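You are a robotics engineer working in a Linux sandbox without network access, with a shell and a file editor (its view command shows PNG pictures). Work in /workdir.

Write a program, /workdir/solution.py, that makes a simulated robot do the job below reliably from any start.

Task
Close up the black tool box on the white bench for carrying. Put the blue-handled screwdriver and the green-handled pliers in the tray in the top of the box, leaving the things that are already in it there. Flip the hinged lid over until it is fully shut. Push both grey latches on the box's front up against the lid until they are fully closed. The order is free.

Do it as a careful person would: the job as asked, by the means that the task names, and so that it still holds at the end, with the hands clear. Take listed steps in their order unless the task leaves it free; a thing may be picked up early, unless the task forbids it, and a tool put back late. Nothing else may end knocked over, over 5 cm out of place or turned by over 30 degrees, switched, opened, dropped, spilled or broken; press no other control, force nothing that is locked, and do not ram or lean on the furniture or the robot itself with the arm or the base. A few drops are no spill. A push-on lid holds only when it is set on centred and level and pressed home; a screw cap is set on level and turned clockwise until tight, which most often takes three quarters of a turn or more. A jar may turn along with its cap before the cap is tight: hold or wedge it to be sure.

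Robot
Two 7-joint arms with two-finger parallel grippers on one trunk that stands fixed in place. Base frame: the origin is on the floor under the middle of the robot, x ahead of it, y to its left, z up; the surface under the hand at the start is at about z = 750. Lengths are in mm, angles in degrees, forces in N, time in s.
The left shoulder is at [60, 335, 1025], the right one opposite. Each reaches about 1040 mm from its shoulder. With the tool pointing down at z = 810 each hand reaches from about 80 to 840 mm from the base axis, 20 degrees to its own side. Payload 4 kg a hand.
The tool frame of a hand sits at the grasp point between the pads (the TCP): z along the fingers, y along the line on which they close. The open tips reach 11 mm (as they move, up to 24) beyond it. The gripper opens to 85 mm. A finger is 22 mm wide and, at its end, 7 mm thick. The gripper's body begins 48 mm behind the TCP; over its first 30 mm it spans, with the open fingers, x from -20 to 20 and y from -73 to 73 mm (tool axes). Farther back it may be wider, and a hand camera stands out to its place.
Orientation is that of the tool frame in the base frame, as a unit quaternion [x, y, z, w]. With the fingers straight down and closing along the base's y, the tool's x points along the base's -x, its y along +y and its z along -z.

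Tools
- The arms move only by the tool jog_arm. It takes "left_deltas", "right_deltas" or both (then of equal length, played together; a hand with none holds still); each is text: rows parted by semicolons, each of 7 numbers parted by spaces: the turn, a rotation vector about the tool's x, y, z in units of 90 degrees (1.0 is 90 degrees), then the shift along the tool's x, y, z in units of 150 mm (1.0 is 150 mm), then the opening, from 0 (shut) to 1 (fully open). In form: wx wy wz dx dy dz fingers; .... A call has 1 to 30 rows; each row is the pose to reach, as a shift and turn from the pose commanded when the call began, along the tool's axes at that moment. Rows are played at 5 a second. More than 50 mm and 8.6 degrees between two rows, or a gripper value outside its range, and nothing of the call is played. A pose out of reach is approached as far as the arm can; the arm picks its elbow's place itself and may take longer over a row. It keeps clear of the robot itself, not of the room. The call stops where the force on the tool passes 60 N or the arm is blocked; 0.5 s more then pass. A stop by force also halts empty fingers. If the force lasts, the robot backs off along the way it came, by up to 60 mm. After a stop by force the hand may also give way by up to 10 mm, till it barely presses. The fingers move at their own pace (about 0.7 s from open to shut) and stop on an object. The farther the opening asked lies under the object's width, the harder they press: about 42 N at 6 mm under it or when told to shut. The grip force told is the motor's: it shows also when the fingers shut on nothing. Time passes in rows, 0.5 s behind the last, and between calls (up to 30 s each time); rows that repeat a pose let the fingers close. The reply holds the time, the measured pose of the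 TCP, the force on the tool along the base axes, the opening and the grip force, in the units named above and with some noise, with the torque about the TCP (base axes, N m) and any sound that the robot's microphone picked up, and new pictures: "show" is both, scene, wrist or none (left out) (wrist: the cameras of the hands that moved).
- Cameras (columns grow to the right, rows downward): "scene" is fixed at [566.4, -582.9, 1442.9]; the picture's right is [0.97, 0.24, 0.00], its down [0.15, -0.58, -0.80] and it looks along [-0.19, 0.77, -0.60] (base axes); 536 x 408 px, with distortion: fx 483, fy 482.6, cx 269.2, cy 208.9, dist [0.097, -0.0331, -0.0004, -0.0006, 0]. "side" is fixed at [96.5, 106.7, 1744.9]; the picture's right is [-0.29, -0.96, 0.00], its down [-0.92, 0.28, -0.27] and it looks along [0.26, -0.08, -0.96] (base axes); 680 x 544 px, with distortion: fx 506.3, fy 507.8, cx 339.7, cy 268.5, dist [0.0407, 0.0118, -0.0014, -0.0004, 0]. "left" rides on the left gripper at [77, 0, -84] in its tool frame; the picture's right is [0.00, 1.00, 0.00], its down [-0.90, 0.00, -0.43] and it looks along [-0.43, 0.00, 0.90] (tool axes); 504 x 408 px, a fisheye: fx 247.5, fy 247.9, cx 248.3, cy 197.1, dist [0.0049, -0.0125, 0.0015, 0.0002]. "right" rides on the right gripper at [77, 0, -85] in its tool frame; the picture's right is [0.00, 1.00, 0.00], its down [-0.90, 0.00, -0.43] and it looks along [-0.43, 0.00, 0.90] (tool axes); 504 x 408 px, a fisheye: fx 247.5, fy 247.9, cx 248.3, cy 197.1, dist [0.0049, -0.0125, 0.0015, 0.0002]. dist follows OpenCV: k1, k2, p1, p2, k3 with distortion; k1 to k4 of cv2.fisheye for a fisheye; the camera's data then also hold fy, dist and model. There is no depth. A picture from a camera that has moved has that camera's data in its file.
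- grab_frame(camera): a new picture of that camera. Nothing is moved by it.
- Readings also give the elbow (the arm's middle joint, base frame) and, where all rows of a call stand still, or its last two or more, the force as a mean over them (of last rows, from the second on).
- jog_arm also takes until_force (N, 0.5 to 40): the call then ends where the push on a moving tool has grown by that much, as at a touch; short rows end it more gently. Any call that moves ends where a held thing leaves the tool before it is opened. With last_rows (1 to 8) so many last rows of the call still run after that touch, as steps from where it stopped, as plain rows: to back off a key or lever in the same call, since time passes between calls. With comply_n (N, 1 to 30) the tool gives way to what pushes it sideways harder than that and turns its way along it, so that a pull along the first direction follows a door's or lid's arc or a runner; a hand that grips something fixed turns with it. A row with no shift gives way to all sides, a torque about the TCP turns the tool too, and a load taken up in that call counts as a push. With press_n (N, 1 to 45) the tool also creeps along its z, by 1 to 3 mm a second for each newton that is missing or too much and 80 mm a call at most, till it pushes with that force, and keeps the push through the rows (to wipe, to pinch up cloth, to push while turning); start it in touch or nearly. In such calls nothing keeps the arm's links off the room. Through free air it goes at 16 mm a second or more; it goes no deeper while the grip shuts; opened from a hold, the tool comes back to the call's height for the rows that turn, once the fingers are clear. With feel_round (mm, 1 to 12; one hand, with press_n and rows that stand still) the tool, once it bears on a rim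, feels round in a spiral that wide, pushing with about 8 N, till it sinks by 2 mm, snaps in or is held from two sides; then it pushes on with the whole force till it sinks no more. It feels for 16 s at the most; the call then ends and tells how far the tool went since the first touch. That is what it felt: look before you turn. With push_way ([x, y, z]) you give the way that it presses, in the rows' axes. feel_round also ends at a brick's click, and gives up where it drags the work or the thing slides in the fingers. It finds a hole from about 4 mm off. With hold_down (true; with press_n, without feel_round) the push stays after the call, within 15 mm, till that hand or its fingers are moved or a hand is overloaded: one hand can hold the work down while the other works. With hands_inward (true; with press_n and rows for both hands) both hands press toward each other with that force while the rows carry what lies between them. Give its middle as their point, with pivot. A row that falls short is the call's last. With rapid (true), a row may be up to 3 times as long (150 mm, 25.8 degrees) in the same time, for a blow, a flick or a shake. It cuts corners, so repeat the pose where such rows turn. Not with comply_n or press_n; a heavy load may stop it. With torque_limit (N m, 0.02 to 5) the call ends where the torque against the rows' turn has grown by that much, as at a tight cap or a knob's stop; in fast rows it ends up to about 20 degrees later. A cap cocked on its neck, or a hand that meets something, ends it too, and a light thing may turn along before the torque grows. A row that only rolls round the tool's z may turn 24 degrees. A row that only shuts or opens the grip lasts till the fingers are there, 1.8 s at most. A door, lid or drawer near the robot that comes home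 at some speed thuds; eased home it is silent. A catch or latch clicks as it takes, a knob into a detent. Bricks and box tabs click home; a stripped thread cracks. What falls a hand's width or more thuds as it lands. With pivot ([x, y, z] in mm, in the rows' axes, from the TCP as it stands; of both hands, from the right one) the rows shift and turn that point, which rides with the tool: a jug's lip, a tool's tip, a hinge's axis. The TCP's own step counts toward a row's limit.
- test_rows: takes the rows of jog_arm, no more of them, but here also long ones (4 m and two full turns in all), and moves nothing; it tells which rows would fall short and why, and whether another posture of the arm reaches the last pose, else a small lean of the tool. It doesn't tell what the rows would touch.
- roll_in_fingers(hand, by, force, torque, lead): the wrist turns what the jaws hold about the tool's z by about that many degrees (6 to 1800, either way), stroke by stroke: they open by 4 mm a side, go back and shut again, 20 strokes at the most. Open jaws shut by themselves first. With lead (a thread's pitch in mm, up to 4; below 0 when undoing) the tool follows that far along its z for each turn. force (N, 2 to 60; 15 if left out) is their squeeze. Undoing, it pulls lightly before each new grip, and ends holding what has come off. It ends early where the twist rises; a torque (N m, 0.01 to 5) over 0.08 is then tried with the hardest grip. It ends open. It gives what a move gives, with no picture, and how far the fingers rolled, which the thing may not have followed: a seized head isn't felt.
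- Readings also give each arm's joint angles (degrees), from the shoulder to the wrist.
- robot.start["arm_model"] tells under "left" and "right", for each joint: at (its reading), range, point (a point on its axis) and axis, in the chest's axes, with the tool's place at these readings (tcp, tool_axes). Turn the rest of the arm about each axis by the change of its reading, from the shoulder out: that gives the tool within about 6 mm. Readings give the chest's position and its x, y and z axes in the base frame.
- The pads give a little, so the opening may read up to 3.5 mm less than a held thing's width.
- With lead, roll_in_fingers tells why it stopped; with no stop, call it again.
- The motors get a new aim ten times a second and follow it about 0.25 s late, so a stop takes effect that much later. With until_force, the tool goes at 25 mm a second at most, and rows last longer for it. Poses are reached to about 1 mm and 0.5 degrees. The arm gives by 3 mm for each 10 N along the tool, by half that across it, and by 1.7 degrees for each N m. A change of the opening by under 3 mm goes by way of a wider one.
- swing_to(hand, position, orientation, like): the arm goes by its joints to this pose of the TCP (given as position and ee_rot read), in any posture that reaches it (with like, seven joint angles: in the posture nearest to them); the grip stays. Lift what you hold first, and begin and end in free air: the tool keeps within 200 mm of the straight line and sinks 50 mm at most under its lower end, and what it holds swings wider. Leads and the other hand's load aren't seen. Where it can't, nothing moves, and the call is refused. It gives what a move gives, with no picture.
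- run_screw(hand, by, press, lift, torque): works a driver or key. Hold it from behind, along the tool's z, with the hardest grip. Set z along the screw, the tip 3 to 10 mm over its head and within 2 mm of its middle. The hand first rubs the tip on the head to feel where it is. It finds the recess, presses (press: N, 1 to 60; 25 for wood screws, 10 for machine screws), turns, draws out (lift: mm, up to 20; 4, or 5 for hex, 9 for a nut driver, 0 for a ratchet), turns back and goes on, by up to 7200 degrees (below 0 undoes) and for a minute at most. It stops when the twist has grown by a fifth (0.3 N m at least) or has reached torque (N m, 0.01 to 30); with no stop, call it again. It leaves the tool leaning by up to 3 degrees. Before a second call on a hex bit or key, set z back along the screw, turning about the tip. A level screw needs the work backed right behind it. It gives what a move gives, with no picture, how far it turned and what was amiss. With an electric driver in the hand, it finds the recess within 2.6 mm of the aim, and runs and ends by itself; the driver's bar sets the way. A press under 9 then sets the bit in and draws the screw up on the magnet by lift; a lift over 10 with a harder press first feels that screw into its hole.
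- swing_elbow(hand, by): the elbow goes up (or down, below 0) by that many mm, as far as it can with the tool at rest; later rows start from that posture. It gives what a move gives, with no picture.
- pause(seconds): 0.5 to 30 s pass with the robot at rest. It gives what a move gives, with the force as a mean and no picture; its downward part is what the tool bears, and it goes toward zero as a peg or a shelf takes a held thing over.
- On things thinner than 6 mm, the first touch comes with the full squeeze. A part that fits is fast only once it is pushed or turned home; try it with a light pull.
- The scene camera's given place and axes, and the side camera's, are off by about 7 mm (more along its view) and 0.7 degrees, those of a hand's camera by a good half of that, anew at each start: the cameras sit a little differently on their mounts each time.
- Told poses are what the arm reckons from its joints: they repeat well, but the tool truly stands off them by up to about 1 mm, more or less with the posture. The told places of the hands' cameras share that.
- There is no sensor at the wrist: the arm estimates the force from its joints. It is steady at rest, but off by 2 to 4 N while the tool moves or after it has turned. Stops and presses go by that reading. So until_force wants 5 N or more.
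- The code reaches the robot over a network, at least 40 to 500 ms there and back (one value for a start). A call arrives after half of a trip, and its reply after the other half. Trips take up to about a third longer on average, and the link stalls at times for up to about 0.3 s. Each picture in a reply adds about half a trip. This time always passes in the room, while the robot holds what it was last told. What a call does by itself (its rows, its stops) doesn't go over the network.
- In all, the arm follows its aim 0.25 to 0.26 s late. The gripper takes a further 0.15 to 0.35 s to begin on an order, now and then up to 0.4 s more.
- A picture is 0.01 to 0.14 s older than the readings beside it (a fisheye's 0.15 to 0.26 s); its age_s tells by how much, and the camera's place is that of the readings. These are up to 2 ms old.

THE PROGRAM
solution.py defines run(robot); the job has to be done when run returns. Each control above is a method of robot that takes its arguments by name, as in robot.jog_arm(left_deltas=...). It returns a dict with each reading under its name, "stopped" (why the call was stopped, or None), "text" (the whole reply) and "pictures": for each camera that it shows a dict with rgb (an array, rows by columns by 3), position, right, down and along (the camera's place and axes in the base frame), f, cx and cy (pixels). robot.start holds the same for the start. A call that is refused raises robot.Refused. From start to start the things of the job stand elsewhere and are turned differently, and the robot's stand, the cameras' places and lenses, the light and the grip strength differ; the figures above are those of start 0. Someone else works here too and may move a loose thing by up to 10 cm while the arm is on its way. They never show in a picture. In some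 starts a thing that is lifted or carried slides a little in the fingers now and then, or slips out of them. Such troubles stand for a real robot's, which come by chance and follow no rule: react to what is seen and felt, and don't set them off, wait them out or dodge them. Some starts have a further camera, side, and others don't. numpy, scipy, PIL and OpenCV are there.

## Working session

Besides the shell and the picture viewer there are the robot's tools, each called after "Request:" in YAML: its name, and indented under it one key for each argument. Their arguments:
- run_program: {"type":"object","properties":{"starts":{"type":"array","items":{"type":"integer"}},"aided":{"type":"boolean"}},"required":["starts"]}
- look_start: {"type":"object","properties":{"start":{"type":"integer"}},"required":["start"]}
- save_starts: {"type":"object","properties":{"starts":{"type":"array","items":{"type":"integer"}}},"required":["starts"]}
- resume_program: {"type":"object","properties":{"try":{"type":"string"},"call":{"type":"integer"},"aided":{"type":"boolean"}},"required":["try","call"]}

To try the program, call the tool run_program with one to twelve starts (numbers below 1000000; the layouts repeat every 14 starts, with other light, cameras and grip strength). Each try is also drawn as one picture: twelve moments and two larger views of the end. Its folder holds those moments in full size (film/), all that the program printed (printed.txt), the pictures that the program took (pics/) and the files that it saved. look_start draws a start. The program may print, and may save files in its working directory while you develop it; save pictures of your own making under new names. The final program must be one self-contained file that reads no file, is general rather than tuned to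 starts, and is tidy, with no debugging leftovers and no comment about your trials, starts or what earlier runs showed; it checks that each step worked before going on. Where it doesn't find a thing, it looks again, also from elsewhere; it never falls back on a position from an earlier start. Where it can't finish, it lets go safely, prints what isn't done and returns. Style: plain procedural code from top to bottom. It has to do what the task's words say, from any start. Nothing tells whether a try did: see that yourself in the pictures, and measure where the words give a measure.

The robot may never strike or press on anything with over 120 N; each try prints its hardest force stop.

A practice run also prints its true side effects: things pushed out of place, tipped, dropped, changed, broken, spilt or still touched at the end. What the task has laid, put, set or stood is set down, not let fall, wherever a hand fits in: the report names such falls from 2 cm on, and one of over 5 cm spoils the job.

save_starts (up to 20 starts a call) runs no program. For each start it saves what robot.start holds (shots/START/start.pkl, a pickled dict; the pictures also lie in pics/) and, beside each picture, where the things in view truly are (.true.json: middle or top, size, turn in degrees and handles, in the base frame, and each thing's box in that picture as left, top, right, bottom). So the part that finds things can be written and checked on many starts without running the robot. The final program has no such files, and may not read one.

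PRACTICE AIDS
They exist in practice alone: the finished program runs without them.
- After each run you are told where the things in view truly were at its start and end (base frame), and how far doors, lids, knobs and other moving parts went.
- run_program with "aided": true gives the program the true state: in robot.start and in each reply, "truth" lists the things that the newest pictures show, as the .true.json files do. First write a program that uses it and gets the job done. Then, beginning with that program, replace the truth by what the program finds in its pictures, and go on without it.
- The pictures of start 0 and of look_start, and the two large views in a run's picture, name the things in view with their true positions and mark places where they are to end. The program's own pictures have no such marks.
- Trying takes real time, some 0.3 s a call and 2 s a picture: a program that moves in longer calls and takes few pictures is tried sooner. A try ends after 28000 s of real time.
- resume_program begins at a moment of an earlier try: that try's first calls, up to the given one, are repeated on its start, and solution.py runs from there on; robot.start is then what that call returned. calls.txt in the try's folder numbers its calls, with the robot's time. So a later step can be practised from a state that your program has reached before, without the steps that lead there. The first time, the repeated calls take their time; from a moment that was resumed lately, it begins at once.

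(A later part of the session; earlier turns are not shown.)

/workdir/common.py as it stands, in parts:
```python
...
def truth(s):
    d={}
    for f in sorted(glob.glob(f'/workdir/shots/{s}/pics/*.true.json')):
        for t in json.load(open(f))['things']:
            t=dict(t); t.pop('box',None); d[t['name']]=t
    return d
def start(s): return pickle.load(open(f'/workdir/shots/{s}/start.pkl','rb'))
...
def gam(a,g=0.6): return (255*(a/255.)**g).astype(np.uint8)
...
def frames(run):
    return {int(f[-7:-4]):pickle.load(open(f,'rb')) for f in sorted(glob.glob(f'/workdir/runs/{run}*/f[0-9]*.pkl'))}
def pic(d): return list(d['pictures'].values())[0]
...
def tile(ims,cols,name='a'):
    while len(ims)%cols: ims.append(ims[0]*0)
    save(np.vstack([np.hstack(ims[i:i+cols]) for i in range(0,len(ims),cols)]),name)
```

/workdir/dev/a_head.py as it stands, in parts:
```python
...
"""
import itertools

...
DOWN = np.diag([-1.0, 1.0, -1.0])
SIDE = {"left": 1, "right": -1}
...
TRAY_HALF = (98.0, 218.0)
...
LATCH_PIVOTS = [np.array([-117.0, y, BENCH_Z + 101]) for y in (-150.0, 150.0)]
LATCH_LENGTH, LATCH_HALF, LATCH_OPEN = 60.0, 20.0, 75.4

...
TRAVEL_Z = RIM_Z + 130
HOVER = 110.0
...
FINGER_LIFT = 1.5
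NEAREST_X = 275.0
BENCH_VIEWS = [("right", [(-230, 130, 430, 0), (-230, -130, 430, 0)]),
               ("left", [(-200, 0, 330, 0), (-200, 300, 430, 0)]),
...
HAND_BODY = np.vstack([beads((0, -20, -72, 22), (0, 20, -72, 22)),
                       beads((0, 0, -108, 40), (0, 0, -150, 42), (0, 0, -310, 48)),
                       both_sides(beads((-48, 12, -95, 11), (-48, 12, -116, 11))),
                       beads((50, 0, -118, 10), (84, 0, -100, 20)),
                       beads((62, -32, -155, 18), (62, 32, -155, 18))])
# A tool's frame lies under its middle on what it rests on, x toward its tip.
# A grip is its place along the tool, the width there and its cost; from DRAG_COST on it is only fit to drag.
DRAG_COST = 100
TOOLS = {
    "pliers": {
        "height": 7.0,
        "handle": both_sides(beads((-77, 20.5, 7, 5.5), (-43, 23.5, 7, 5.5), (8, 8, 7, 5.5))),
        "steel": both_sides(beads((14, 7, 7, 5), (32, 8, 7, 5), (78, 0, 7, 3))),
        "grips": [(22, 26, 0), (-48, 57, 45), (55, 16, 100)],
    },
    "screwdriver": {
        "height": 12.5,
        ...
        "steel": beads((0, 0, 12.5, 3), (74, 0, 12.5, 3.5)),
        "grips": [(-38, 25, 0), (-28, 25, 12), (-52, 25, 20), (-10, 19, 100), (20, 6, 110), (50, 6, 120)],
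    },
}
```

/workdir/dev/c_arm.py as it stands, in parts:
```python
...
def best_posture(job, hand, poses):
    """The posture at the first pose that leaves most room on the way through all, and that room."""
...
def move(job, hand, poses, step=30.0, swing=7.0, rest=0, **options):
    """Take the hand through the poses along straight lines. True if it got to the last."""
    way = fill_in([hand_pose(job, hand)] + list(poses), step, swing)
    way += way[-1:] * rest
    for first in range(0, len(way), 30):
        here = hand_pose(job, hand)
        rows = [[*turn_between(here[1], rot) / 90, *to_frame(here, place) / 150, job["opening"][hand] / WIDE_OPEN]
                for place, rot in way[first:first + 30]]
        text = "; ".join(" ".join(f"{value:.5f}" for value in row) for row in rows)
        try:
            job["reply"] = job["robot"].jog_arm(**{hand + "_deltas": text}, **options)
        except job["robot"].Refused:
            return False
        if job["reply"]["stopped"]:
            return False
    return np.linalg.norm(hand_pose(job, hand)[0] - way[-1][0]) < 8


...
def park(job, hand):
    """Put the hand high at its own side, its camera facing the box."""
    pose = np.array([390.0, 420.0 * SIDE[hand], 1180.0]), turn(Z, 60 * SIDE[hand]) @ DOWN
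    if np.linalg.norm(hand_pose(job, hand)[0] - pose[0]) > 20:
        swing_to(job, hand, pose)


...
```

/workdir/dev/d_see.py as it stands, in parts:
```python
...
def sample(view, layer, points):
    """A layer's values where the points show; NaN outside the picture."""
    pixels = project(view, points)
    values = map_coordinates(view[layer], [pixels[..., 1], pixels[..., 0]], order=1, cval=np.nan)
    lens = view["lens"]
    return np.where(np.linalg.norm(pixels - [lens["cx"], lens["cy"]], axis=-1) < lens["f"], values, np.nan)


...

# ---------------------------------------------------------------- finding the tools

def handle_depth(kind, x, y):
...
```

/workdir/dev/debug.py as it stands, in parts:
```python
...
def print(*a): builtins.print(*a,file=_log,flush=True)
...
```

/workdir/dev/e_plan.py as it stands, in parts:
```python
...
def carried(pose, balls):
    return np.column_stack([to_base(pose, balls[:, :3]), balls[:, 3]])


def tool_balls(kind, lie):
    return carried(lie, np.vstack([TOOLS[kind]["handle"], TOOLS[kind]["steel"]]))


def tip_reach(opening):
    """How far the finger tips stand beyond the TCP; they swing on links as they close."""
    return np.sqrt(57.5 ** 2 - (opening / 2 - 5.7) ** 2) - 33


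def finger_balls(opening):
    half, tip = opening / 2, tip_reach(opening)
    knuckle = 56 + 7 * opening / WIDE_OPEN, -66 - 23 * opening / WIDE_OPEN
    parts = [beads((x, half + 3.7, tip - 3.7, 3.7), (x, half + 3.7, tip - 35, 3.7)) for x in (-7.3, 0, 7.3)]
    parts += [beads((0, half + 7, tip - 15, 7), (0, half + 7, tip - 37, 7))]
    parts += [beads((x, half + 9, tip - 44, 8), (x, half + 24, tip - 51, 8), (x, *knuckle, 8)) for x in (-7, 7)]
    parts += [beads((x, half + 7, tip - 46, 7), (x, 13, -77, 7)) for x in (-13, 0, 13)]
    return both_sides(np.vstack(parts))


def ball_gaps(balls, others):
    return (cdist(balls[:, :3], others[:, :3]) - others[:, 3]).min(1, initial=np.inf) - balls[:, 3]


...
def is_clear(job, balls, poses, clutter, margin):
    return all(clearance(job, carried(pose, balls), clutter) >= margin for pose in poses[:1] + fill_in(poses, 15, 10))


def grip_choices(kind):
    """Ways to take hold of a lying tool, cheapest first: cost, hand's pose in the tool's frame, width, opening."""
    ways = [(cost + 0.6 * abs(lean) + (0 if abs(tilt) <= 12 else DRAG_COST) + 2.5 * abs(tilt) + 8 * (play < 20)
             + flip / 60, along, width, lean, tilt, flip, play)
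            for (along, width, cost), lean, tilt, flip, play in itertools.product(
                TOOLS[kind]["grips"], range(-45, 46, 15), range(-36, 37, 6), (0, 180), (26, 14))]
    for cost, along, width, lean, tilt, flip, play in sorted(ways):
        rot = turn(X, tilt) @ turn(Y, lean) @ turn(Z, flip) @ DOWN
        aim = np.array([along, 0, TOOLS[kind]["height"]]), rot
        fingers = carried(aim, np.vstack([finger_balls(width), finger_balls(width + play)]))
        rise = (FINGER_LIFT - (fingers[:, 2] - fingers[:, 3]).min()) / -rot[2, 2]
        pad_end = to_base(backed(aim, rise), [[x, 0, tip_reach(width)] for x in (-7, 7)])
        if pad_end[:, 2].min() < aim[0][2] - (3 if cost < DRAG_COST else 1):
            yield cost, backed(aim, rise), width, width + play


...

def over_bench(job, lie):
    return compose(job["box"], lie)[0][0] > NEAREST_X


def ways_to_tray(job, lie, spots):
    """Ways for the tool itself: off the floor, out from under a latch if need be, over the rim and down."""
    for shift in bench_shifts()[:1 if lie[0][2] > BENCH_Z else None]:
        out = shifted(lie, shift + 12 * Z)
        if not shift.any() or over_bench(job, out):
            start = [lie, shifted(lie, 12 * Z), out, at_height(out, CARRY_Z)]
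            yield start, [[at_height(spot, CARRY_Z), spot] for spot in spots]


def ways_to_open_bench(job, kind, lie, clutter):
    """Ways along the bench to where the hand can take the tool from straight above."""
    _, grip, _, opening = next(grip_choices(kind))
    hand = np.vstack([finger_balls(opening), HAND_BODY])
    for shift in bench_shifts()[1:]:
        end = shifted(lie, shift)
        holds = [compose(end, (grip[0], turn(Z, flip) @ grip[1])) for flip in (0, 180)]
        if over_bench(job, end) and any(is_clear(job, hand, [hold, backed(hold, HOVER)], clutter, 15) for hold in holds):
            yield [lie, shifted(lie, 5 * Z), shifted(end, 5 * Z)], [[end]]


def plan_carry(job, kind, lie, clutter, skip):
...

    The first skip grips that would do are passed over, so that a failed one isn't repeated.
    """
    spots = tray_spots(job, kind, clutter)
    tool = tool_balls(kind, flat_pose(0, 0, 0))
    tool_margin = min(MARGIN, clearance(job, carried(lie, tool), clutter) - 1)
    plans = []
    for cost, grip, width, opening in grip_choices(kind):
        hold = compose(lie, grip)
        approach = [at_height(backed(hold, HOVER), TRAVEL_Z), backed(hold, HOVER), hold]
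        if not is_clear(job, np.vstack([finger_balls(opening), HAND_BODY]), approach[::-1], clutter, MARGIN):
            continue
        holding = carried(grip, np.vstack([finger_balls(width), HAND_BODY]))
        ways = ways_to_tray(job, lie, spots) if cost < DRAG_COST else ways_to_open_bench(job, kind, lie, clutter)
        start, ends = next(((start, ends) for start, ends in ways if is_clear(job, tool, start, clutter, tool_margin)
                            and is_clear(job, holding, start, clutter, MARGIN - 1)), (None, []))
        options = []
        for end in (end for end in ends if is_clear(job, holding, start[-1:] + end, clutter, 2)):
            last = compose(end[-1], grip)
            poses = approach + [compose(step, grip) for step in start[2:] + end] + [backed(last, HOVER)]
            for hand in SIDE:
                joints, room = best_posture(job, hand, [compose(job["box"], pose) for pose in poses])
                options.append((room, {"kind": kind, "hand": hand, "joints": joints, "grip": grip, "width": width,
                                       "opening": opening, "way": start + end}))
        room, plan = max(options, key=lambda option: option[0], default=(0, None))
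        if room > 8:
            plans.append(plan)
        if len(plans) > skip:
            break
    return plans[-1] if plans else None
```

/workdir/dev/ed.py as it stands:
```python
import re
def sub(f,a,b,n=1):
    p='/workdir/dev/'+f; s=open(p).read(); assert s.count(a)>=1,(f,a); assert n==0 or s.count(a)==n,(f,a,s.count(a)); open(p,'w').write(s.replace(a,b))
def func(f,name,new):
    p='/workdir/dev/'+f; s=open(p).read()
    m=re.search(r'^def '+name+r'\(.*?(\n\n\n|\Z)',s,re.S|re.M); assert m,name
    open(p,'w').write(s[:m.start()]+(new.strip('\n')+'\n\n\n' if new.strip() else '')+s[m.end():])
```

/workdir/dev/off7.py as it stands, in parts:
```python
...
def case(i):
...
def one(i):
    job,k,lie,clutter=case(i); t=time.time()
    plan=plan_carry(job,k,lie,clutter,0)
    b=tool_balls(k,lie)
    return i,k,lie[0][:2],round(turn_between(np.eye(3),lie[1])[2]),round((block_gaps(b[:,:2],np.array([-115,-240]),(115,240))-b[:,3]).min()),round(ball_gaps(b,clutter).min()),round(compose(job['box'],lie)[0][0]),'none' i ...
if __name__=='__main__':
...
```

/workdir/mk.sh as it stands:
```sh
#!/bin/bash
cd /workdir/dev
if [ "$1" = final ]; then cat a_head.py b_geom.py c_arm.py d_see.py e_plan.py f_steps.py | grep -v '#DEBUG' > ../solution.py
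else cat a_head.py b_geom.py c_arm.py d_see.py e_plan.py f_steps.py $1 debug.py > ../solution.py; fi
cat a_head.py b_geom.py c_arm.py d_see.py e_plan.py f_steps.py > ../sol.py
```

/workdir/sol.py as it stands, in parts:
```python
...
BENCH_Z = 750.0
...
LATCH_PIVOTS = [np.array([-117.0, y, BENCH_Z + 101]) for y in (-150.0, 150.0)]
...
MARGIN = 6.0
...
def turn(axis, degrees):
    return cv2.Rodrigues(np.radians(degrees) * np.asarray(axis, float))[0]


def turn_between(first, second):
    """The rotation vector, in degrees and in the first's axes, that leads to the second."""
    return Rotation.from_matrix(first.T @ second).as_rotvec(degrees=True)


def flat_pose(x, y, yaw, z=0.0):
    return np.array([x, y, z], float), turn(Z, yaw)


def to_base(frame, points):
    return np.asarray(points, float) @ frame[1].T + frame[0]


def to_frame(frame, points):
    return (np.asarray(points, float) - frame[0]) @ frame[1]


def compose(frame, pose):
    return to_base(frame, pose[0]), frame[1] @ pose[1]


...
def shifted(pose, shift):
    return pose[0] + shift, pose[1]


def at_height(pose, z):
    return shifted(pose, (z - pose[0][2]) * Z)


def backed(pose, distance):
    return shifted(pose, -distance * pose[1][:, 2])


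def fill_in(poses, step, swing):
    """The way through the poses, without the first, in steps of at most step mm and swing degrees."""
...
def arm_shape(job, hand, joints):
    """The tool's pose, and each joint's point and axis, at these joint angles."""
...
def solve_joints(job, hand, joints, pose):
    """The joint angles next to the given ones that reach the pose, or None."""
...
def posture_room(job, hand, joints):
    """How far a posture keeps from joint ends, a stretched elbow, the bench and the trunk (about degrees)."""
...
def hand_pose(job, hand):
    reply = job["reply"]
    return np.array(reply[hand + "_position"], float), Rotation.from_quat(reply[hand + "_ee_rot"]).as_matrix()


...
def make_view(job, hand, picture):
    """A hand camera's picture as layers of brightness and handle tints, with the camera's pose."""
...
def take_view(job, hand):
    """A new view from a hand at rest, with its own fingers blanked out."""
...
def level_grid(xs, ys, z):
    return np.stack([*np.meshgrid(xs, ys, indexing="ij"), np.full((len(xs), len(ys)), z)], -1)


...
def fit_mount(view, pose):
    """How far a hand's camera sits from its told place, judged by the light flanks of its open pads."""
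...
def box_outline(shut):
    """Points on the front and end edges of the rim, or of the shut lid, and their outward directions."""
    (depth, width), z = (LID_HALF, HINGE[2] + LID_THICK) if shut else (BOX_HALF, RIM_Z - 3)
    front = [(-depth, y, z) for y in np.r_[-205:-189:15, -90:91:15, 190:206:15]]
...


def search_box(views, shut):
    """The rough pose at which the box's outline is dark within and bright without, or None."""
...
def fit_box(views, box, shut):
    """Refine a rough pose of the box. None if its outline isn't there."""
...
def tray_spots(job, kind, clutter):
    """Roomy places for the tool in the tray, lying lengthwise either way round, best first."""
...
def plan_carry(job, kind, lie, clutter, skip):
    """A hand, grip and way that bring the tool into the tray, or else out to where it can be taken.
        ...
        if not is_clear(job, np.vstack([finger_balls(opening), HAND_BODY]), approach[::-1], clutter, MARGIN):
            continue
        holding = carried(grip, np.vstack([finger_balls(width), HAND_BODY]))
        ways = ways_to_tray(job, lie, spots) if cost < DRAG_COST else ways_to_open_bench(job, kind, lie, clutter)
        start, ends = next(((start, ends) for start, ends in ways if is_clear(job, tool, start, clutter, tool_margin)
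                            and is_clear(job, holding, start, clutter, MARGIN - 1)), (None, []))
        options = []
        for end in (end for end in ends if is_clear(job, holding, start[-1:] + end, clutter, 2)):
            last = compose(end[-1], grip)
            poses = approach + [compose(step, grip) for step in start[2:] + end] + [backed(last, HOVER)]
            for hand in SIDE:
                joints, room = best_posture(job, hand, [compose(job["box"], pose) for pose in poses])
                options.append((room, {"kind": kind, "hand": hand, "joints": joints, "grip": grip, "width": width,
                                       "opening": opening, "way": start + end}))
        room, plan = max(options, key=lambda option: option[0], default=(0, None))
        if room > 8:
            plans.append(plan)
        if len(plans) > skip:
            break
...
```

```bash
cd /workdir && cat > /tmp/t.py <<'E'
import sys; sys.path.insert(0,'/workdir/dev')
from off7 import *
import sol
for i in (282,293):
    job,k,lie,clutter=case(i)
    print(job['box'][0],compose(job['box'],lie)[0],[ (s[0],turn_between(np.eye(3),s[1])[2]) for s in tray_spots(job,k,clutter)])
    bp=sol.best_posture; n=[0]
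    def f(job,hand,poses):
        r=bp(job,hand,poses); n[0]+=1
        if n[0]<10: print(hand,r,[bp(job,hand,[p]) for p in poses[2:3]+poses[-2:-1]])
        return r
    sol.best_posture=f
    print(sol.plan_carry(job,k,lie,clutter,0),n)
    sol.best_posture=bp
E
python /tmp/t.py
```

```text
[538.  33.   0.] [275. -76. 750.] [(array([   0., -102.,  836.]), np.float64(89.99999999999999)), (array([ -6., 102., 836.]), np.float64(-89.99999999999999)), (array([  12., -108.,  836.]), np.float64(-89.99999999999999)), (array([ 12.,   6., 836.]), np.float64(89.99999999999999))]
None [0]
[538.  25.   0.] [ 272. -126.  750.] [(array([   0., -102.,  836.]), np.float64(89.99999999999999)), (array([ -6., 102., 836.]), np.float64(-89.99999999999999)), (array([  12., -108.,  836.]), np.float64(-89.99999999999999)), (array([ 12.,   6., 836.]), np.float64(89.99999999999999))]
None [0]
```

```bash
cd /workdir && python - <<'E'
from common import *
ims=[]
for run,ns in (('006_start0',(60,68,87,90)),('006_start4',(101,109,128,131))):
    F=frames(run)
    for n in ns: ims.append(gam(pic(F[n])['rgb'],0.8))
tile(ims,4)
E
```

```text
(no output)
```

View /workdir/pics/a.png

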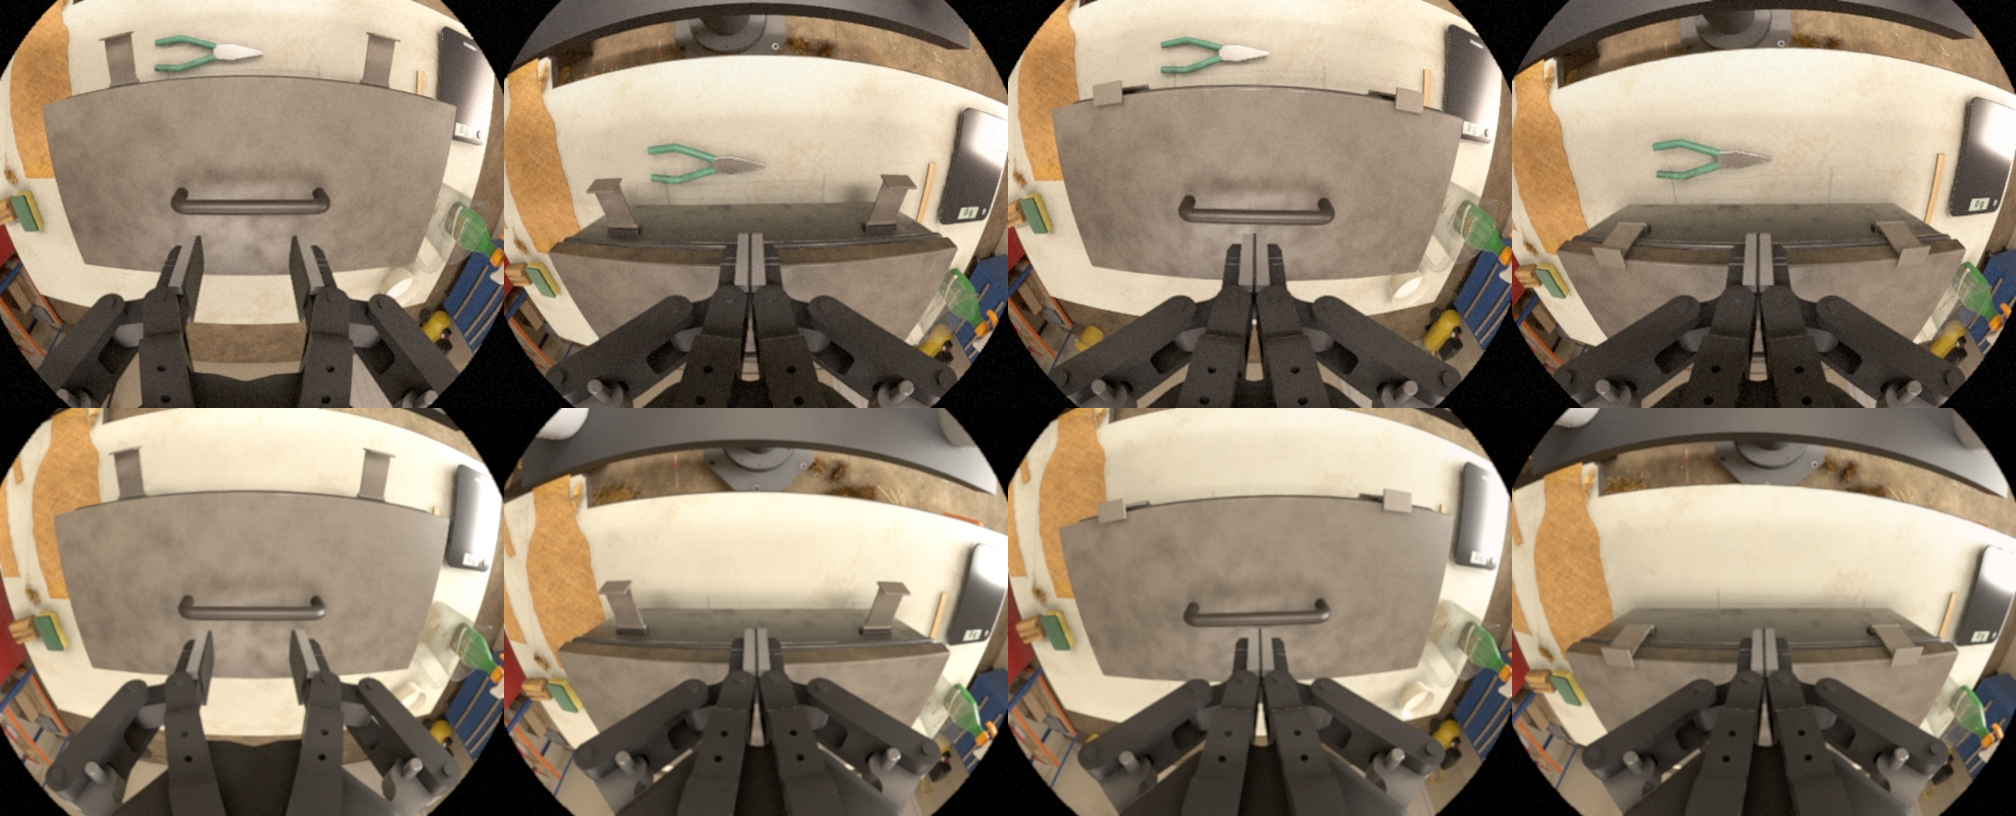

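```bash
cd /workdir/dev && cat > /tmp/e.py <<'E'
import sys; sys.path.insert(0,'/workdir/dev')
from ed import *
sub('a_head.py','LATCH_LENGTH, LATCH_HALF, LATCH_OPEN = 60.0, 20.0, 75.4','LATCH_LENGTH, LATCH_HALF, LATCH_TAB = 60.0, 20.0, 10.0')
sub('a_head.py','NEAREST_X = 275.0\n','''NEAREST_X = 270.0
AHEAD = np.array([550.0, 0.0, 0.0]), np.eye(3)
TOP_VIEWS = [("right", (-105, 0, 390, 0)), ("right", (-105, 0, 400, 0)),
             ("left", (-105, 0, 450, 0)), ("left", (-105, 0, 390, 0))]
''')
sub('a_head.py','''        "grips": [(22, 26, 0), (-48, 57, 45), (55, 16, 100)],
''','''        "grips": [(22, 26, 0), (-48, 57, 45), (55, 16, 100)],
        "hooks": (10, 30, 50, 68, -35, -50, -68),
''')
sub('a_head.py','''(20, 6, 110), (50, 6, 120)],
''','''(20, 6, 110), (50, 6, 120)],
        "hooks": (5, -15, 30, -38, 60, -60),
''')
sub('a_head.py','it is only fit to drag.\n','it is only fit to drag.\n# Hooks are places along the tool behind which shut fingers can rake it.\n')
sub('c_arm.py','''            return False
        if job["reply"]["stopped"]:''','''            return False
        job["clicked"] |= "click" in job["reply"]["text"]
        if job["reply"]["stopped"]:''')
sub('c_arm.py','Put the hand high at its own side, its camera facing the box.','Put the hand high at its own side.')
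sub('d_see.py','''# ---------------------------------------------------------------- finding the tools
''','''def latch_angle(job, view, pivot):
    """The angle at which a latch's outline shows darkest against the bench, seen from above."""
    eye = to_frame(job["box"], view["eye"][0])
    scores = []
    for angle in range(166):
        latch = pivot, turn(Y, -angle)
        tab = LATCH_TAB * np.sign(LATCH_LENGTH - to_frame(latch, eye)[2])
        end = to_base(latch, [(tab, y, LATCH_LENGTH) for y in range(-15, 16, 3)])
        flanks = [to_base(latch, [(0, side * LATCH_HALF, z) for z in range(30, 51, 5)]) for side in (-1, 1)]
        steps = [sample(view, "light", to_base(job["box"], edge + 3 * outward))
                 - sample(view, "light", to_base(job["box"], edge - 3 * outward))
                 for edge, outward in zip([end] + flanks, (-X, -Y, Y))]
        scores.append(np.nansum(np.tanh(2 * np.concatenate(steps))))
    return int(np.argmax(scores))


# ---------------------------------------------------------------- finding the tools
''')
func('e_plan.py','over_bench','''
def stays_over_bench(job, lie, shift):
    return shift[0] > -1 or to_base(job["box"], lie[0] + shift)[0] > NEAREST_X
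''')
sub('e_plan.py','if not shift.any() or over_bench(job, out):','if stays_over_bench(job, lie, shift):')
sub('e_plan.py','''        if over_bench(job, end) and any(is_clear(job, hand, [hold, backed(hold, HOVER)], clutter, 15) for hold in holds):
''','''        if stays_over_bench(job, lie, shift) and any(is_clear(job, hand, way_in(hold), clutter, 15) for hold in holds):
''')
sub('e_plan.py','''def grip_choices(kind):''','''def way_in(hold):
    return [at_height(backed(hold, HOVER), TRAVEL_Z), backed(hold, HOVER), hold]


def roomiest_arm(job, poses):
    """Room, hand and first posture of the arm that passes most easily through the poses."""
    postures = {hand: best_posture(job, hand, [compose(job["box"], pose) for pose in poses]) for hand in SIDE}
    hand = max(SIDE, key=lambda hand: postures[hand][1])
    return {"room": postures[hand][1], "hand": hand, "joints": postures[hand][0]}


def grip_choices(kind):''')
sub('e_plan.py','''        hold = compose(lie, grip)
        approach = [at_height(backed(hold, HOVER), TRAVEL_Z), backed(hold, HOVER), hold]
''','''        approach = way_in(compose(lie, grip))
''')
s=open('/workdir/dev/e_plan.py').read()
i=s.index('            for hand in SIDE:\n                joints, room')
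s=s[:i]+'''            options.append({"kind": kind, "grip": grip, "width": width, "opening": opening, "way": start + end,
                            **roomiest_arm(job, poses)})
        if any(option["room"] > 8 for option in options):
            plans.append(max(options, key=lambda option: min(option["room"], 20)))
        if len(plans) > skip:
            break
    return plans[-1] if plans else None


def hook_choices(kind, side):
    """Poses, in the tool's frame, of shut fingers that stand just behind it and lean toward that side of it."""
    tool = tool_balls(kind, flat_pose(0, 0, 0))
    ways = [(8 * rank + tilt + abs(lean), along, tilt, lean, roll) for (rank, along), tilt, lean, roll
            in itertools.product(enumerate(TOOLS[kind]["hooks"]), (10, 20, 28, 36), (-30, 0, 30), (0, 90, 180, 270))]
    for _, along, tilt, lean, roll in sorted(ways):
        rot = turn(X, -side * tilt) @ turn(Y, lean) @ turn(Z, roll) @ DOWN
        aim = backed((along * X, rot), tip_reach(0))
        fingers = carried(aim, finger_balls(0))
        aim = shifted(aim, (FINGER_LIFT - (fingers[:, 2] - fingers[:, 3]).min()) * Z)
        for behind in range(0, 60, 2):
            hook = shifted(aim, -side * behind * Y)
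            if ball_gaps(carried(hook, finger_balls(0)), tool).min() > 2:
                yield hook
                break


def plan_rake(job, kind, lie, clutter, skip):
    """A hand and way that draw a tool out from the box's wall where no grip fits. For skip see plan_carry."""
    side = np.sign(lie[1][:2, 1] @ (lie[0][:2] - np.clip(lie[0][:2], -np.array(TRAY_HALF), TRAY_HALF)))
    way = [lie, shifted(lie, 65 * side * lie[1][:, 1])]
    plans = []
    for hook in hook_choices(kind, side) if side else []:
        poses = way_in(compose(way[0], hook)) + way_in(compose(way[1], hook))[::-1]
        if is_clear(job, np.vstack([finger_balls(0), HAND_BODY]), poses[2::-1] + poses, clutter, 3):
            plan = {"kind": kind, "grip": hook, "opening": 0, "way": way, **roomiest_arm(job, poses)}
            plans += [plan] if plan["room"] > 5 else []
        if len(plans) > skip:
            break
    return plans[-1] if plans else None


'''
open('/workdir/dev/e_plan.py','w').write(s)
sub('e_plan.py','def finger_balls(opening):','@functools.lru_cache(maxsize=None)\ndef finger_balls(opening):')
sub('a_head.py','import itertools','import functools\nimport itertools')
sub('off7.py',"plan=plan_carry(job,k,lie,clutter,0)","plan=plan_carry(job,k,lie,clutter,0) or plan_rake(job,k,lie,clutter,0)")
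sub('off7.py',"'none' if not plan else","'none' if not plan else 'rake' if not plan['opening'] else")
E
python /tmp/e.py && cd .. && ./mk.sh && cat > /tmp/t.py <<'E'
import sys; sys.path.insert(0,'/workdir/dev')
from off7 import *
for i in (11,28,32,46,74,112,179,186,196,214,229,282,293,312):
    job,k,lie,clutter=case(i); t=time.time()
    plan=plan_carry(job,k,lie,clutter,0) or plan_rake(job,k,lie,clutter,0)
    print(i,k,lie[0],plan and (plan['hand'],plan['opening'],plan['grip'][0],100*plan['grip'][1][:,2],100*plan['grip'][1][:,0],round(plan['room'])),round(time.time()-t,1))
E
python /tmp/t.py
```

```text
11 pliers [-162.  -67.  750.] ('right', 0, array([-35.,  -2.,  26.]), array([  0.,  17., -98.]), array([-100.,    0.,    0.]), 30) 1.3
28 pliers [-146. -137.  750.] ('left', 0, array([-47.,   8.,  26.]), array([ 50., -41., -76.]), array([-87., -23., -44.]), 8) 2.5
32 pliers [-149.    2.  750.] ('right', 0, array([-50.,  -4.,  26.]), array([  0.,  17., -98.]), array([-100.,    0.,    0.]), 22) 1.0
46 screwdriver [-146.   85.  750.] None 24.5
74 screwdriver [-179.  116.  750.] ('left', 0, array([ -7., -21.,  27.]), array([ 50., -30., -81.]), array([-87., -17., -47.]), 20) 58.3
112 pliers [-144. -140.  750.] ('right', 0, array([ 62., -16.,  26.]), array([-50., -41., -76.]), array([  0.,  88., -47.]), 16) 2.3
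179 pliers [-151.  -55.  750.] ('right', 0, array([10., 21., 27.]), array([  0.,  47., -88.]), array([ -0., -88., -47.]), 19) 1.4
186 screwdriver [-158.  105.  750.] ('right', 0, array([ 72., -17.,  27.]), array([-50., -30., -81.]), array([ 87., -17., -47.]), 7) 53.7
196 pliers [-145. -161.  750.] ('left', 0, array([-47.,   4.,  27.]), array([ 50., -15., -85.]), array([-87.,  -9., -49.]), 7) 2.2
214 screwdriver [-114.  170.  750.] None 2.9
229 pliers [-146. -171.  750.] ('left', 0, array([-68.,   8.,  27.]), array([  0., -34., -94.]), array([  0.,  94., -34.]), 17) 1.4
282 pliers [-263. -109.  750.] ('left', 52, array([22.,  0., 26.]), array([   0.,    0., -100.]), array([-100.,    0.,    0.]), 33) 0.8
293 pliers [-266. -151.  750.] ('left', 52, array([22.,  0., 26.]), array([   0.,    0., -100.]), array([-100.,    0.,    0.]), 27) 0.8
312 pliers [-152.   23.  750.] ('right', 0, array([-35.,  -2.,  26.]), array([  0.,  17., -98.]), array([-100.,    0.,    0.]), 21) 1.0
```

```bash
cd /workdir && cat > /tmp/t.py <<'E'
import sys; sys.path.insert(0,'/workdir/dev')
from off7 import *
job,k,lie,clutter=case(46)
print(job['box'][0], job['robot'].start['arm_model']['left']['range'])
def parts(hand,j):
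    if j is None: return None
    low, high = np.array(job["robot"].start["arm_model"][hand]["range"]).T
    _, points, _ = arm_shape(job, hand, j)
    forearm = np.linspace(points[3], points[5], 6)
    return j,np.array([(j - low).min(), (high - j).min(), j[3] - 15,(points[3, 2] - BENCH_Z - 300) / 5, (np.hypot(*forearm[:, :2].T).min() - 100) / 3]),points[5]
n=0
for cost, grip, width, opening in grip_choices(k):
    ap=way_in(compose(lie,grip))
    if is_clear(job, np.vstack([finger_balls(opening), HAND_BODY]), ap[::-1], clutter, MARGIN):
        n+=1
        if n>8: break
        print(round(cost),grip[0],100*ap[2][1][:,2],100*ap[2][1][:,0],opening)
        for h in SIDE:
            for p in (ap[0],ap[2],shifted(ap[2],-60*X)):
                print('   ',h,parts(h,best_posture(job,h,[compose(job['box'],p)])[0]))
E
python /tmp/t.py
```

```text
[503. -20.   0.] [[-175.0, 175.0], [-126.0, 126.0], [-175.0, 175.0], [2.0, 145.0], [-175.0, 175.0], [-117.0, 117.0], [-175.0, 175.0]]
168 [-38.   9.  32.] [ 41.  -1. -91.] [  -4. -100.    0.] 39
    left (array([ 75.,   6.,   8., 113.,  26.,  54.,  10.]), array([111.,  32.,  98.,  79.,  26.]), array([ 177.,   34., 1293.]))
    left (array([ 72.,  36.,  15., 127.,  70.,  13., -37.]), array([125.,  18., 112.,  63.,  23.]), array([ 221.,   32., 1065.]))
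    left (array([ 77.,  35.,   8., 132.,  76.,  18., -52.]), array([123.,  13., 117.,  64.,  18.]), array([ 161.,   32., 1065.]))
    right (array([ 114.,   19.,   55.,  104.,    8.,   54., -158.]), array([17., 41., 89., 74.,  8.]), array([ 177.,   34., 1293.]))
    right (array([ 66.,  39.,  -0., 116.,  57.,  27., 150.]), array([114.,  25., 101.,  60.,  32.]), array([ 221.,   32., 1065.]))
    right (array([ 72.,  38.,  -3., 120.,  60.,  29., 139.]), array([118.,  25., 105.,  61.,  19.]), array([ 161.,   32., 1065.]))
177 [-44.   9.  33.] [ 40.  24. -88.] [  7. -97. -24.] 39
    left (array([ 64.,  21., -13.,  95.,  32.,  76.,   1.]), array([93., 41., 80., 74., 20.]), array([ 178.,  -81., 1283.]))
    left (array([ 68.,  42.,   2., 113.,  45.,  39., -16.]), array([111.,  32.,  98.,  58.,  28.]), array([ 222.,  -54., 1056.]))
    left (array([ 64.,  42., -16., 116.,  54.,  48., -33.]), array([114.,  29., 101.,  58.,  23.]), array([ 162.,  -54., 1056.]))
    right (array([  96.,    0.,   32.,  121.,   25.,   37., -170.]), array([  5.,  24., 106.,  79.,  32.]), array([ 178.,  -81., 1283.]))
    right (array([  73.,   37.,   19.,  131.,  -10.,  -12., -139.]), array([ 36.,  14., 116.,  62.,  21.]), array([ 222.,  -54., 1057.]))
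    right (array([  89.,   38.,   27.,  136.,   -5.,  -13., -154.]), array([ 21.,   9., 121.,  61.,  -0.]), array([ 162.,  -54., 1057.]))
180 [-44.   9.  33.] [ 40.  24. -88.] [-7. 97. 24.] 39
    left (array([  98.,   22.,   33.,   97.,   17.,   70., -164.]), array([11., 47., 82., 73.,  7.]), array([ 178.,  -81., 1283.]))
    left (array([ 58.,  43., -13., 112.,  55.,  46., 155.]), array([110.,  20.,  97.,  57.,  40.]), array([ 222.,  -54., 1057.]))
    left (array([ 64.,  42., -16., 116.,  54.,  48., 147.]), array([114.,  28., 101.,  58.,  23.]), array([ 162.,  -54., 1057.]))
    right (array([ 69.,   1.,   5., 120.,  25.,  38.,  10.]), array([118.,  25., 105.,  79.,  32.]), array([ 178.,  -81., 1283.]))
    right (array([ 73.,  37.,  19., 131., -10., -12.,  41.]), array([105.,  14., 116.,  62.,  21.]), array([ 222.,  -54., 1057.]))
    right (array([ 89.,  38.,  27., 136.,  -5., -13.,  26.]), array([104.,   9., 121.,  61.,  -0.]), array([ 162.,  -54., 1057.]))
180 [-28.   9.  32.] [ 41.  -1. -91.] [  -4. -100.    0.] 39
    left (array([ 75.,   4.,   8., 114.,  26.,  54.,  11.]), array([112.,  31.,  99.,  79.,  27.]), array([ 177.,   44., 1293.]))
    left (array([ 74.,  36.,  18., 129.,  72.,  10., -39.]), array([127.,  16., 114.,  63.,  21.]), array([ 222.,   42., 1065.]))
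    left (array([ 78.,  34.,  10., 133.,  79.,  17., -55.]), array([120.,  12., 118.,  64.,  17.]), array([ 162.,   42., 1065.]))
    right (array([  98.,   16.,   33.,  102.,   16.,   57., -167.]), array([ 8., 43., 87., 76., 13.]), array([ 177.,   44., 1293.]))
    right (array([ 66.,  40.,  -1., 114.,  56.,  28., 151.]), array([112.,  24.,  99.,  60.,  32.]), array([ 221.,   42., 1065.]))
    right (array([ 72.,  39.,  -4., 118.,  58.,  31., 140.]), array([116.,  27., 103.,  61.,  19.]), array([ 162.,   42., 1065.]))
186 [-51.   9.  33.] [ 37.  49. -79.] [ 17. -87. -46.] 39
    left (array([ 69.,  36., -13.,  76.,  34.,  97.,   1.]), array([74., 20., 61., 63., 23.]), array([ 191., -189., 1255.]))
    left (array([ 67.,  51.,  -4.,  96.,  39.,  62., -12.]), array([94., 49., 81., 48., 31.]), array([ 232., -135., 1028.]))
    left (array([ 73.,  50.,  -5., 100.,  37.,  63., -18.]), array([98., 45., 85., 50., 21.]), array([ 172., -135., 1028.]))
    right (array([ -7., -11., -44., 134., -45.,  23., -87.]), array([ 88.,  11., 119.,  77.,  54.]), array([ 191., -190., 1255.]))
    right (array([  41.,   42.,  -10.,  142.,   -3.,  -41., -128.]), array([ 47.,   3., 127.,  58.,  56.]), array([ 232., -136., 1028.]))
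    right (array([  64.,   42.,    6.,  149.,   -2.,  -48., -145.]), array([ 30.,  -4., 134.,  57.,  35.]), array([ 172., -136., 1028.]))
188 [-52.   9.  32.] [ 41.  -1. -91.] [  -4. -100.    0.] 39
    left (array([ 76.,   7.,   8., 111.,  26.,  55.,  10.]), array([109.,  34.,  96.,  78.,  24.]), array([ 176.,   20., 1293.]))
    left (array([ 70.,  37.,  11., 125.,  66.,  16., -34.]), array([123.,  20., 110.,  62.,  26.]), array([ 221.,   18., 1065.]))
    left (array([ 76.,  35.,   5., 129.,  71.,  21., -48.]), array([127.,  16., 114.,  64.,  18.]), array([ 161.,   18., 1065.]))
    right (array([ 116.,   17.,   57.,  106.,    9.,   54., -158.]), array([17., 39., 91., 75., 11.]), array([ 176.,   20., 1293.]))
    right (array([ 66.,  38.,   2., 119.,  59.,  25., 148.]), array([117.,  26., 104.,  61.,  31.]), array([ 221.,   18., 1065.]))
    right (array([ 72.,  37.,  -2., 123.,  62.,  28., 137.]), array([121.,  22., 108.,  62.,  18.]), array([ 161.,   18., 1065.]))
189 [-51.   9.  33.] [ 37.  49. -79.] [-17.  87.  46.] 39
    left (array([  81.,   35.,    9.,   76.,   25.,   92., -171.]), array([ 4., 25., 61., 64.,  9.]), array([ 191., -190., 1255.]))
    left (array([ 59.,  52., -17.,  96.,  48.,  69., 161.]), array([94., 14., 81., 47., 45.]), array([ 232., -136., 1028.]))
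    left (array([ 64.,  52., -19.,  99.,  45.,  69., 154.]), array([97., 21., 84., 48., 32.]), array([ 172., -136., 1028.]))
    right (array([ -7., -11., -44., 134., -45.,  23.,  93.]), array([115.,  11., 119.,  77.,  54.]), array([ 191., -190., 1255.]))
    right (array([ 41.,  42., -10., 142.,  -3., -41.,  52.]), array([ 76.,   3., 127.,  58.,  56.]), array([ 232., -136., 1028.]))
    right (array([ 64.,  42.,   6., 149.,  -2., -48.,  35.]), array([ 69.,  -4., 134.,  57.,  35.]), array([ 172., -136., 1028.]))
189 [-34.   9.  33.] [ 40.  24. -88.] [  7. -97. -24.] 39
    left (array([ 64.,  20., -13.,  97.,  32.,  76.,   1.]), array([95., 41., 82., 74., 21.]), array([ 178.,  -71., 1283.]))
    left (array([ 68.,  41.,   3., 114.,  46.,  38., -17.]), array([112.,  31.,  99.,  58.,  28.]), array([ 222.,  -44., 1056.]))
    left (array([ 64.,  41., -16., 118.,  55.,  47., -34.]), array([116.,  27., 103.,  58.,  23.]), array([ 162.,  -44., 1057.]))
    right (array([ 124.,    1.,   61.,  120.,   22.,   37., -167.]), array([  8.,  25., 105.,  79.,  31.]), array([ 178.,  -71., 1283.]))
    right (array([  75.,   38.,   20.,  130.,  -10.,  -11., -140.]), array([ 35.,  15., 115.,  61.,  19.]), array([ 223.,  -44., 1057.]))
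    right (array([  90.,   38.,   27.,  134.,   -6.,  -11., -154.]), array([ 21.,  11., 119.,  61.,  -2.]), array([ 162.,  -44., 1057.]))
```

```bash
cd /workdir/dev && cat > /tmp/e.py <<'E'
import sys; sys.path.insert(0,'/workdir/dev')
from ed import *
sub('e_plan.py','''def roomiest_arm(job''','''def way_out(hold):
    return [hold, backed(hold, 20), at_height(backed(hold, 20), TRAVEL_Z)]


def roomiest_arm(job''')
sub('e_plan.py','''            last = compose(end[-1], grip)
            poses = approach + [compose(step, grip) for step in start[2:] + end] + [backed(last, HOVER)]
''','''            poses = approach + [compose(step, grip) for step in start[2:] + end[:-1]] + way_out(compose(end[-1], grip))
''')
sub('e_plan.py','way_in(compose(way[1], hook))[::-1]','way_out(compose(way[1], hook))')
E
python /tmp/e.py && cd .. && ./mk.sh && cat > /tmp/t.py <<'E'
import sys; sys.path.insert(0,'/workdir/dev')
from off7 import *
for i in (11,28,32,46,74,112,179,186,196,214,229,282,293,312):
    job,k,lie,clutter=case(i); t=time.time()
    plan=plan_carry(job,k,lie,clutter,0) or plan_rake(job,k,lie,clutter,0)
    print(i,k,lie[0],plan and (plan['hand'],plan['opening'],plan['grip'][0],100*plan['grip'][1][:,2],100*plan['grip'][1][:,0],round(plan['room'])),round(time.time()-t,1))
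E
python /tmp/t.py
cat > /tmp/t2.py <<'E'
import sys,glob,pickle; sys.path.insert(0,'/workdir')
import common as C
from sol import *
for run in sorted(glob.glob('/workdir/runs/00[56]_*')):
    s=int(run.split('start')[1]); st=C.start(s)
    job={'reply':st,'mount':dict.fromkeys(SIDE,np.zeros(3))}
    job['mount']={h:fit_mount(make_view(job,h,st['pictures'][h]),hand_pose(job,h)) for h in SIDE}
    out=[]
    for f in sorted(glob.glob(run+'/f[0-9]*.pkl')):
        d=pickle.load(open(f,'rb')); h=list(d['pictures'])[0]
        if h not in SIDE: continue
        v=make_view(job,h,d['pictures'][h]); p=C.truth(s)['tool box lid']['pivot']
        if abs(v['eye'][0][0]-(p[0]-117-105))>45 or abs(v['eye'][0][1]-p[1])>40 or v['eye'][0][2]<1100: continue
        shut='006' in run and d['time_s']>(130 if s==0 else 230)
        b=search_box([v],shut); b=b and fit_box([v],b,shut)
        if not b: out.append('nobox'); continue
        job['box']=b
        out.append([latch_angle(job,v,p) for p in LATCH_PIVOTS])
    print(run[-12:],out)
E
python /tmp/t2.py
```

```text
11 pliers [-162.  -67.  750.] ('right', 0, array([-35.,  -2.,  26.]), array([  0.,  17., -98.]), array([-100.,    0.,    0.]), 30) 1.0
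28 pliers [-146. -137.  750.] ('left', 0, array([-35.,  10.,  26.]), array([  0., -59., -81.]), array([ -0., -81.,  59.]), 9) 1.4
32 pliers [-149.    2.  750.] ('right', 0, array([-50.,  -4.,  26.]), array([  0.,  17., -98.]), array([-100.,    0.,    0.]), 22) 1.0
46 screwdriver [-146.   85.  750.] None 24.0
74 screwdriver [-179.  116.  750.] ('left', 0, array([ -7., -21.,  27.]), array([ 50., -30., -81.]), array([-87., -17., -47.]), 22) 47.3
112 pliers [-144. -140.  750.] ('right', 0, array([ 62., -16.,  26.]), array([-50., -41., -76.]), array([  0.,  88., -47.]), 22) 1.4
179 pliers [-151.  -55.  750.] ('right', 0, array([10., 21., 27.]), array([  0.,  47., -88.]), array([ -0., -88., -47.]), 25) 0.9
186 screwdriver [-158.  105.  750.] ('right', 0, array([ 42., -12.,  26.]), array([-50., -41., -76.]), array([ -0., -88.,  47.]), 11) 44.2
196 pliers [-145. -161.  750.] ('left', 0, array([-35.,  10.,  26.]), array([  0., -59., -81.]), array([ -0., -81.,  59.]), 10) 1.9
214 screwdriver [-114.  170.  750.] None 2.5
229 pliers [-146. -171.  750.] ('left', 0, array([-68.,   8.,  27.]), array([  0., -34., -94.]), array([  0.,  94., -34.]), 18) 1.2
282 pliers [-263. -109.  750.] ('left', 52, array([22.,  0., 26.]), array([   0.,    0., -100.]), array([-100.,    0.,    0.]), 27) 0.8
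293 pliers [-266. -151.  750.] ('left', 52, array([22.,  0., 26.]), array([   0.,    0., -100.]), array([-100.,    0.,    0.]), 26) 0.8
312 pliers [-152.   23.  750.] ('right', 0, array([-35.,  -2.,  26.]), array([  0.,  17., -98.]), array([-100.,    0.,    0.]), 21) 0.8
s/005_start0 [[85, 67], [84, 70]]
/005_start10 [[80, 73], [78, 73]]
/005_start11 [[77, 72], [80, 69]]
/005_start13 [[73, 84], [85, 69]]
/005_start17 [[77, 94], [77, 101]]
/005_start18 [[54, 90], [51, 89]]
/005_start21 [[76, 77], [81, 72]]
/005_start32 [[79, 74], [77, 82]]
s/006_start0 [[86, 70], [86, 67], [86, 67], [70, 84], [1, 2]]
s/006_start4 [[79, 73], [83, 70], [84, 69], [86, 69], 'nobox', 'nobox']
```

```bash
cd /workdir && cat > /tmp/t.py <<'E'
import sys; sys.path.insert(0,'/workdir/dev')
from off7 import *
import sol
job,k,lie,clutter=case(46)
ra=sol.roomiest_arm; n=[0]
def f(job,poses):
    r=ra(job,poses); n[0]+=1
    if n[0]<5:
        print(r,[p[0] for p in poses])
        for hand in SIDE:
            P=[compose(job['box'],p) for p in poses]
            j=best_posture(job,hand,P[:1])[0]
            for p in fill_in(P,80,25):
                j=solve_joints(job,hand,j,p)
                if j is None: break
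                print('   ',hand,j,round(posture_room(job,hand,j)))
    else: sys.exit()
    return r
sol.roomiest_arm=f
sol.plan_carry(job,k,lie,clutter,0)
E
python /tmp/t.py | head -70
```

```text
(no output)
```

```bash
cd /workdir && cat > dev/vis.py <<'E'
import sys,glob,pickle,types; sys.path.insert(0,'/workdir')
import common as C
from sol import *
import sol
np.set_printoptions(precision=1,suppress=True,linewidth=200)
def job_of(run):
    s=int(run.split('start')[1])
    f=glob.glob(f'/workdir/runs/{run}/start.pkl'); st=pickle.load(open(f[0],'rb')) if f else C.start(s)
    job={'reply':st,'mount':dict.fromkeys(SIDE,np.zeros(3)),'latches':[76,76]}
    job['mount']={h:fit_mount(make_view(job,h,st['pictures'][h]),hand_pose(job,h)) for h in SIDE}
    p=C.truth(s%14)['tool box lid']['pivot']; job['box']=flat_pose(p[0]-117,p[1],0); job['start']=st
    return job
def view_of(job,d):
    job['robot']=types.SimpleNamespace(start=job['start'],pause=lambda **k:d,grab_frame=lambda **k:d)
    return take_view(job,list(d['pictures'])[0])
E
cat > /tmp/t2.py <<'E'
import sys; sys.path.insert(0,'/workdir/dev')
from vis import *
for run,ns in(('006_start4',(101,128,4)),('006_start0',(60,87,4))):
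  job=job_of(run); F=C.frames(run)
  for n in ns:
    for v in (view_of(job,F[n]),make_view(job,'right',C.pic(F[n]))):
        shut=n>4
        places = level_grid(np.arange(400, 780, 10), np.arange(-300, 300, 10), 0).reshape(-1, 1, 3)
        points, outward = box_outline(shut); R=[]
        for yaw in range(-27, 28, 3):
            rot = turn(Z, yaw)
            outer, inner = (places + (points + gap * outward)[::2] @ rot.T for gap in (8, -12))
            steps = sample(v, "light", outer) - sample(v, "light", inner)
            scores = np.nan_to_num(np.tanh(steps)).mean(1)
            R.append((round(scores.max(),2),yaw,*places[scores.argmax(),0,:2]))
        print(run,n,np.array(sorted(R)[::-1][:6]).round(2).tolist())
E
python /tmp/t2.py
```

```text
006_start4 101 [[0.27, -3.0, 500.0, -20.0], [0.26, 3.0, 500.0, -30.0], [0.25, 0.0, 500.0, -20.0], [0.23, -6.0, 510.0, -20.0], [0.21, 9.0, 510.0, -20.0], [0.2, 6.0, 510.0, -30.0]]
006_start4 101 [[0.29, 24.0, 740.0, -120.0], [0.27, -3.0, 500.0, -20.0], [0.26, 27.0, 760.0, -140.0], [0.26, 18.0, 740.0, -120.0], [0.26, 15.0, 620.0, 290.0], [0.26, 3.0, 500.0, -30.0]]
006_start4 128 [[0.28, 0.0, 510.0, -20.0], [0.27, 6.0, 510.0, -30.0], [0.27, 3.0, 510.0, -30.0], [0.23, -3.0, 510.0, -20.0], [0.22, 9.0, 510.0, -20.0], [0.21, 12.0, 520.0, -20.0]]
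006_start4 128 [[0.36, -27.0, 760.0, 60.0], [0.34, 27.0, 760.0, -80.0], [0.29, -24.0, 770.0, 70.0], [0.28, 0.0, 510.0, -20.0], [0.27, 24.0, 750.0, -60.0], [0.27, 6.0, 510.0, -30.0]]
006_start4 4 [[0.77, 0.0, 500.0, -20.0], [0.7, -3.0, 500.0, -20.0], [0.69, 3.0, 500.0, -20.0], [0.58, 6.0, 500.0, -20.0], [0.57, -6.0, 500.0, -20.0], [0.52, -9.0, 500.0, -20.0]]
006_start4 4 [[0.77, 0.0, 500.0, -20.0], [0.7, -3.0, 500.0, -20.0], [0.69, 3.0, 500.0, -20.0], [0.58, 6.0, 500.0, -20.0], [0.57, -6.0, 500.0, -20.0], [0.52, -9.0, 500.0, -20.0]]
006_start0 60 [[0.31, 0.0, 530.0, 90.0], [0.26, -3.0, 530.0, 90.0], [0.26, -6.0, 530.0, 80.0], [0.25, 6.0, 520.0, 80.0], [0.25, 3.0, 570.0, 80.0], [0.23, -9.0, 630.0, 80.0]]
006_start0 60 [[0.31, 0.0, 530.0, 90.0], [0.3, -15.0, 670.0, -230.0], [0.27, -12.0, 660.0, -230.0], [0.26, -3.0, 530.0, 90.0], [0.26, -6.0, 530.0, 80.0], [0.25, 6.0, 520.0, 80.0]]
006_start0 87 [[0.31, 0.0, 550.0, 80.0], [0.28, -3.0, 540.0, 80.0], [0.27, 3.0, 550.0, 80.0], [0.25, 6.0, 550.0, 80.0], [0.24, 9.0, 520.0, 80.0], [0.23, -6.0, 560.0, 80.0]]
006_start0 87 [[0.31, 0.0, 550.0, 80.0], [0.28, -3.0, 540.0, 80.0], [0.27, 3.0, 550.0, 80.0], [0.25, 6.0, 550.0, 80.0], [0.25, -27.0, 770.0, 30.0], [0.24, 9.0, 520.0, 80.0]]
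006_start0 4 [[0.87, 0.0, 540.0, 80.0], [0.77, -3.0, 540.0, 80.0], [0.76, 3.0, 540.0, 80.0], [0.65, 6.0, 540.0, 80.0], [0.64, -6.0, 540.0, 80.0], [0.56, -9.0, 530.0, 80.0]]
006_start0 4 [[0.87, 0.0, 540.0, 80.0], [0.77, -3.0, 540.0, 80.0], [0.76, 3.0, 540.0, 80.0], [0.65, 6.0, 540.0, 80.0], [0.64, -6.0, 540.0, 80.0], [0.56, -9.0, 530.0, 80.0]]
```

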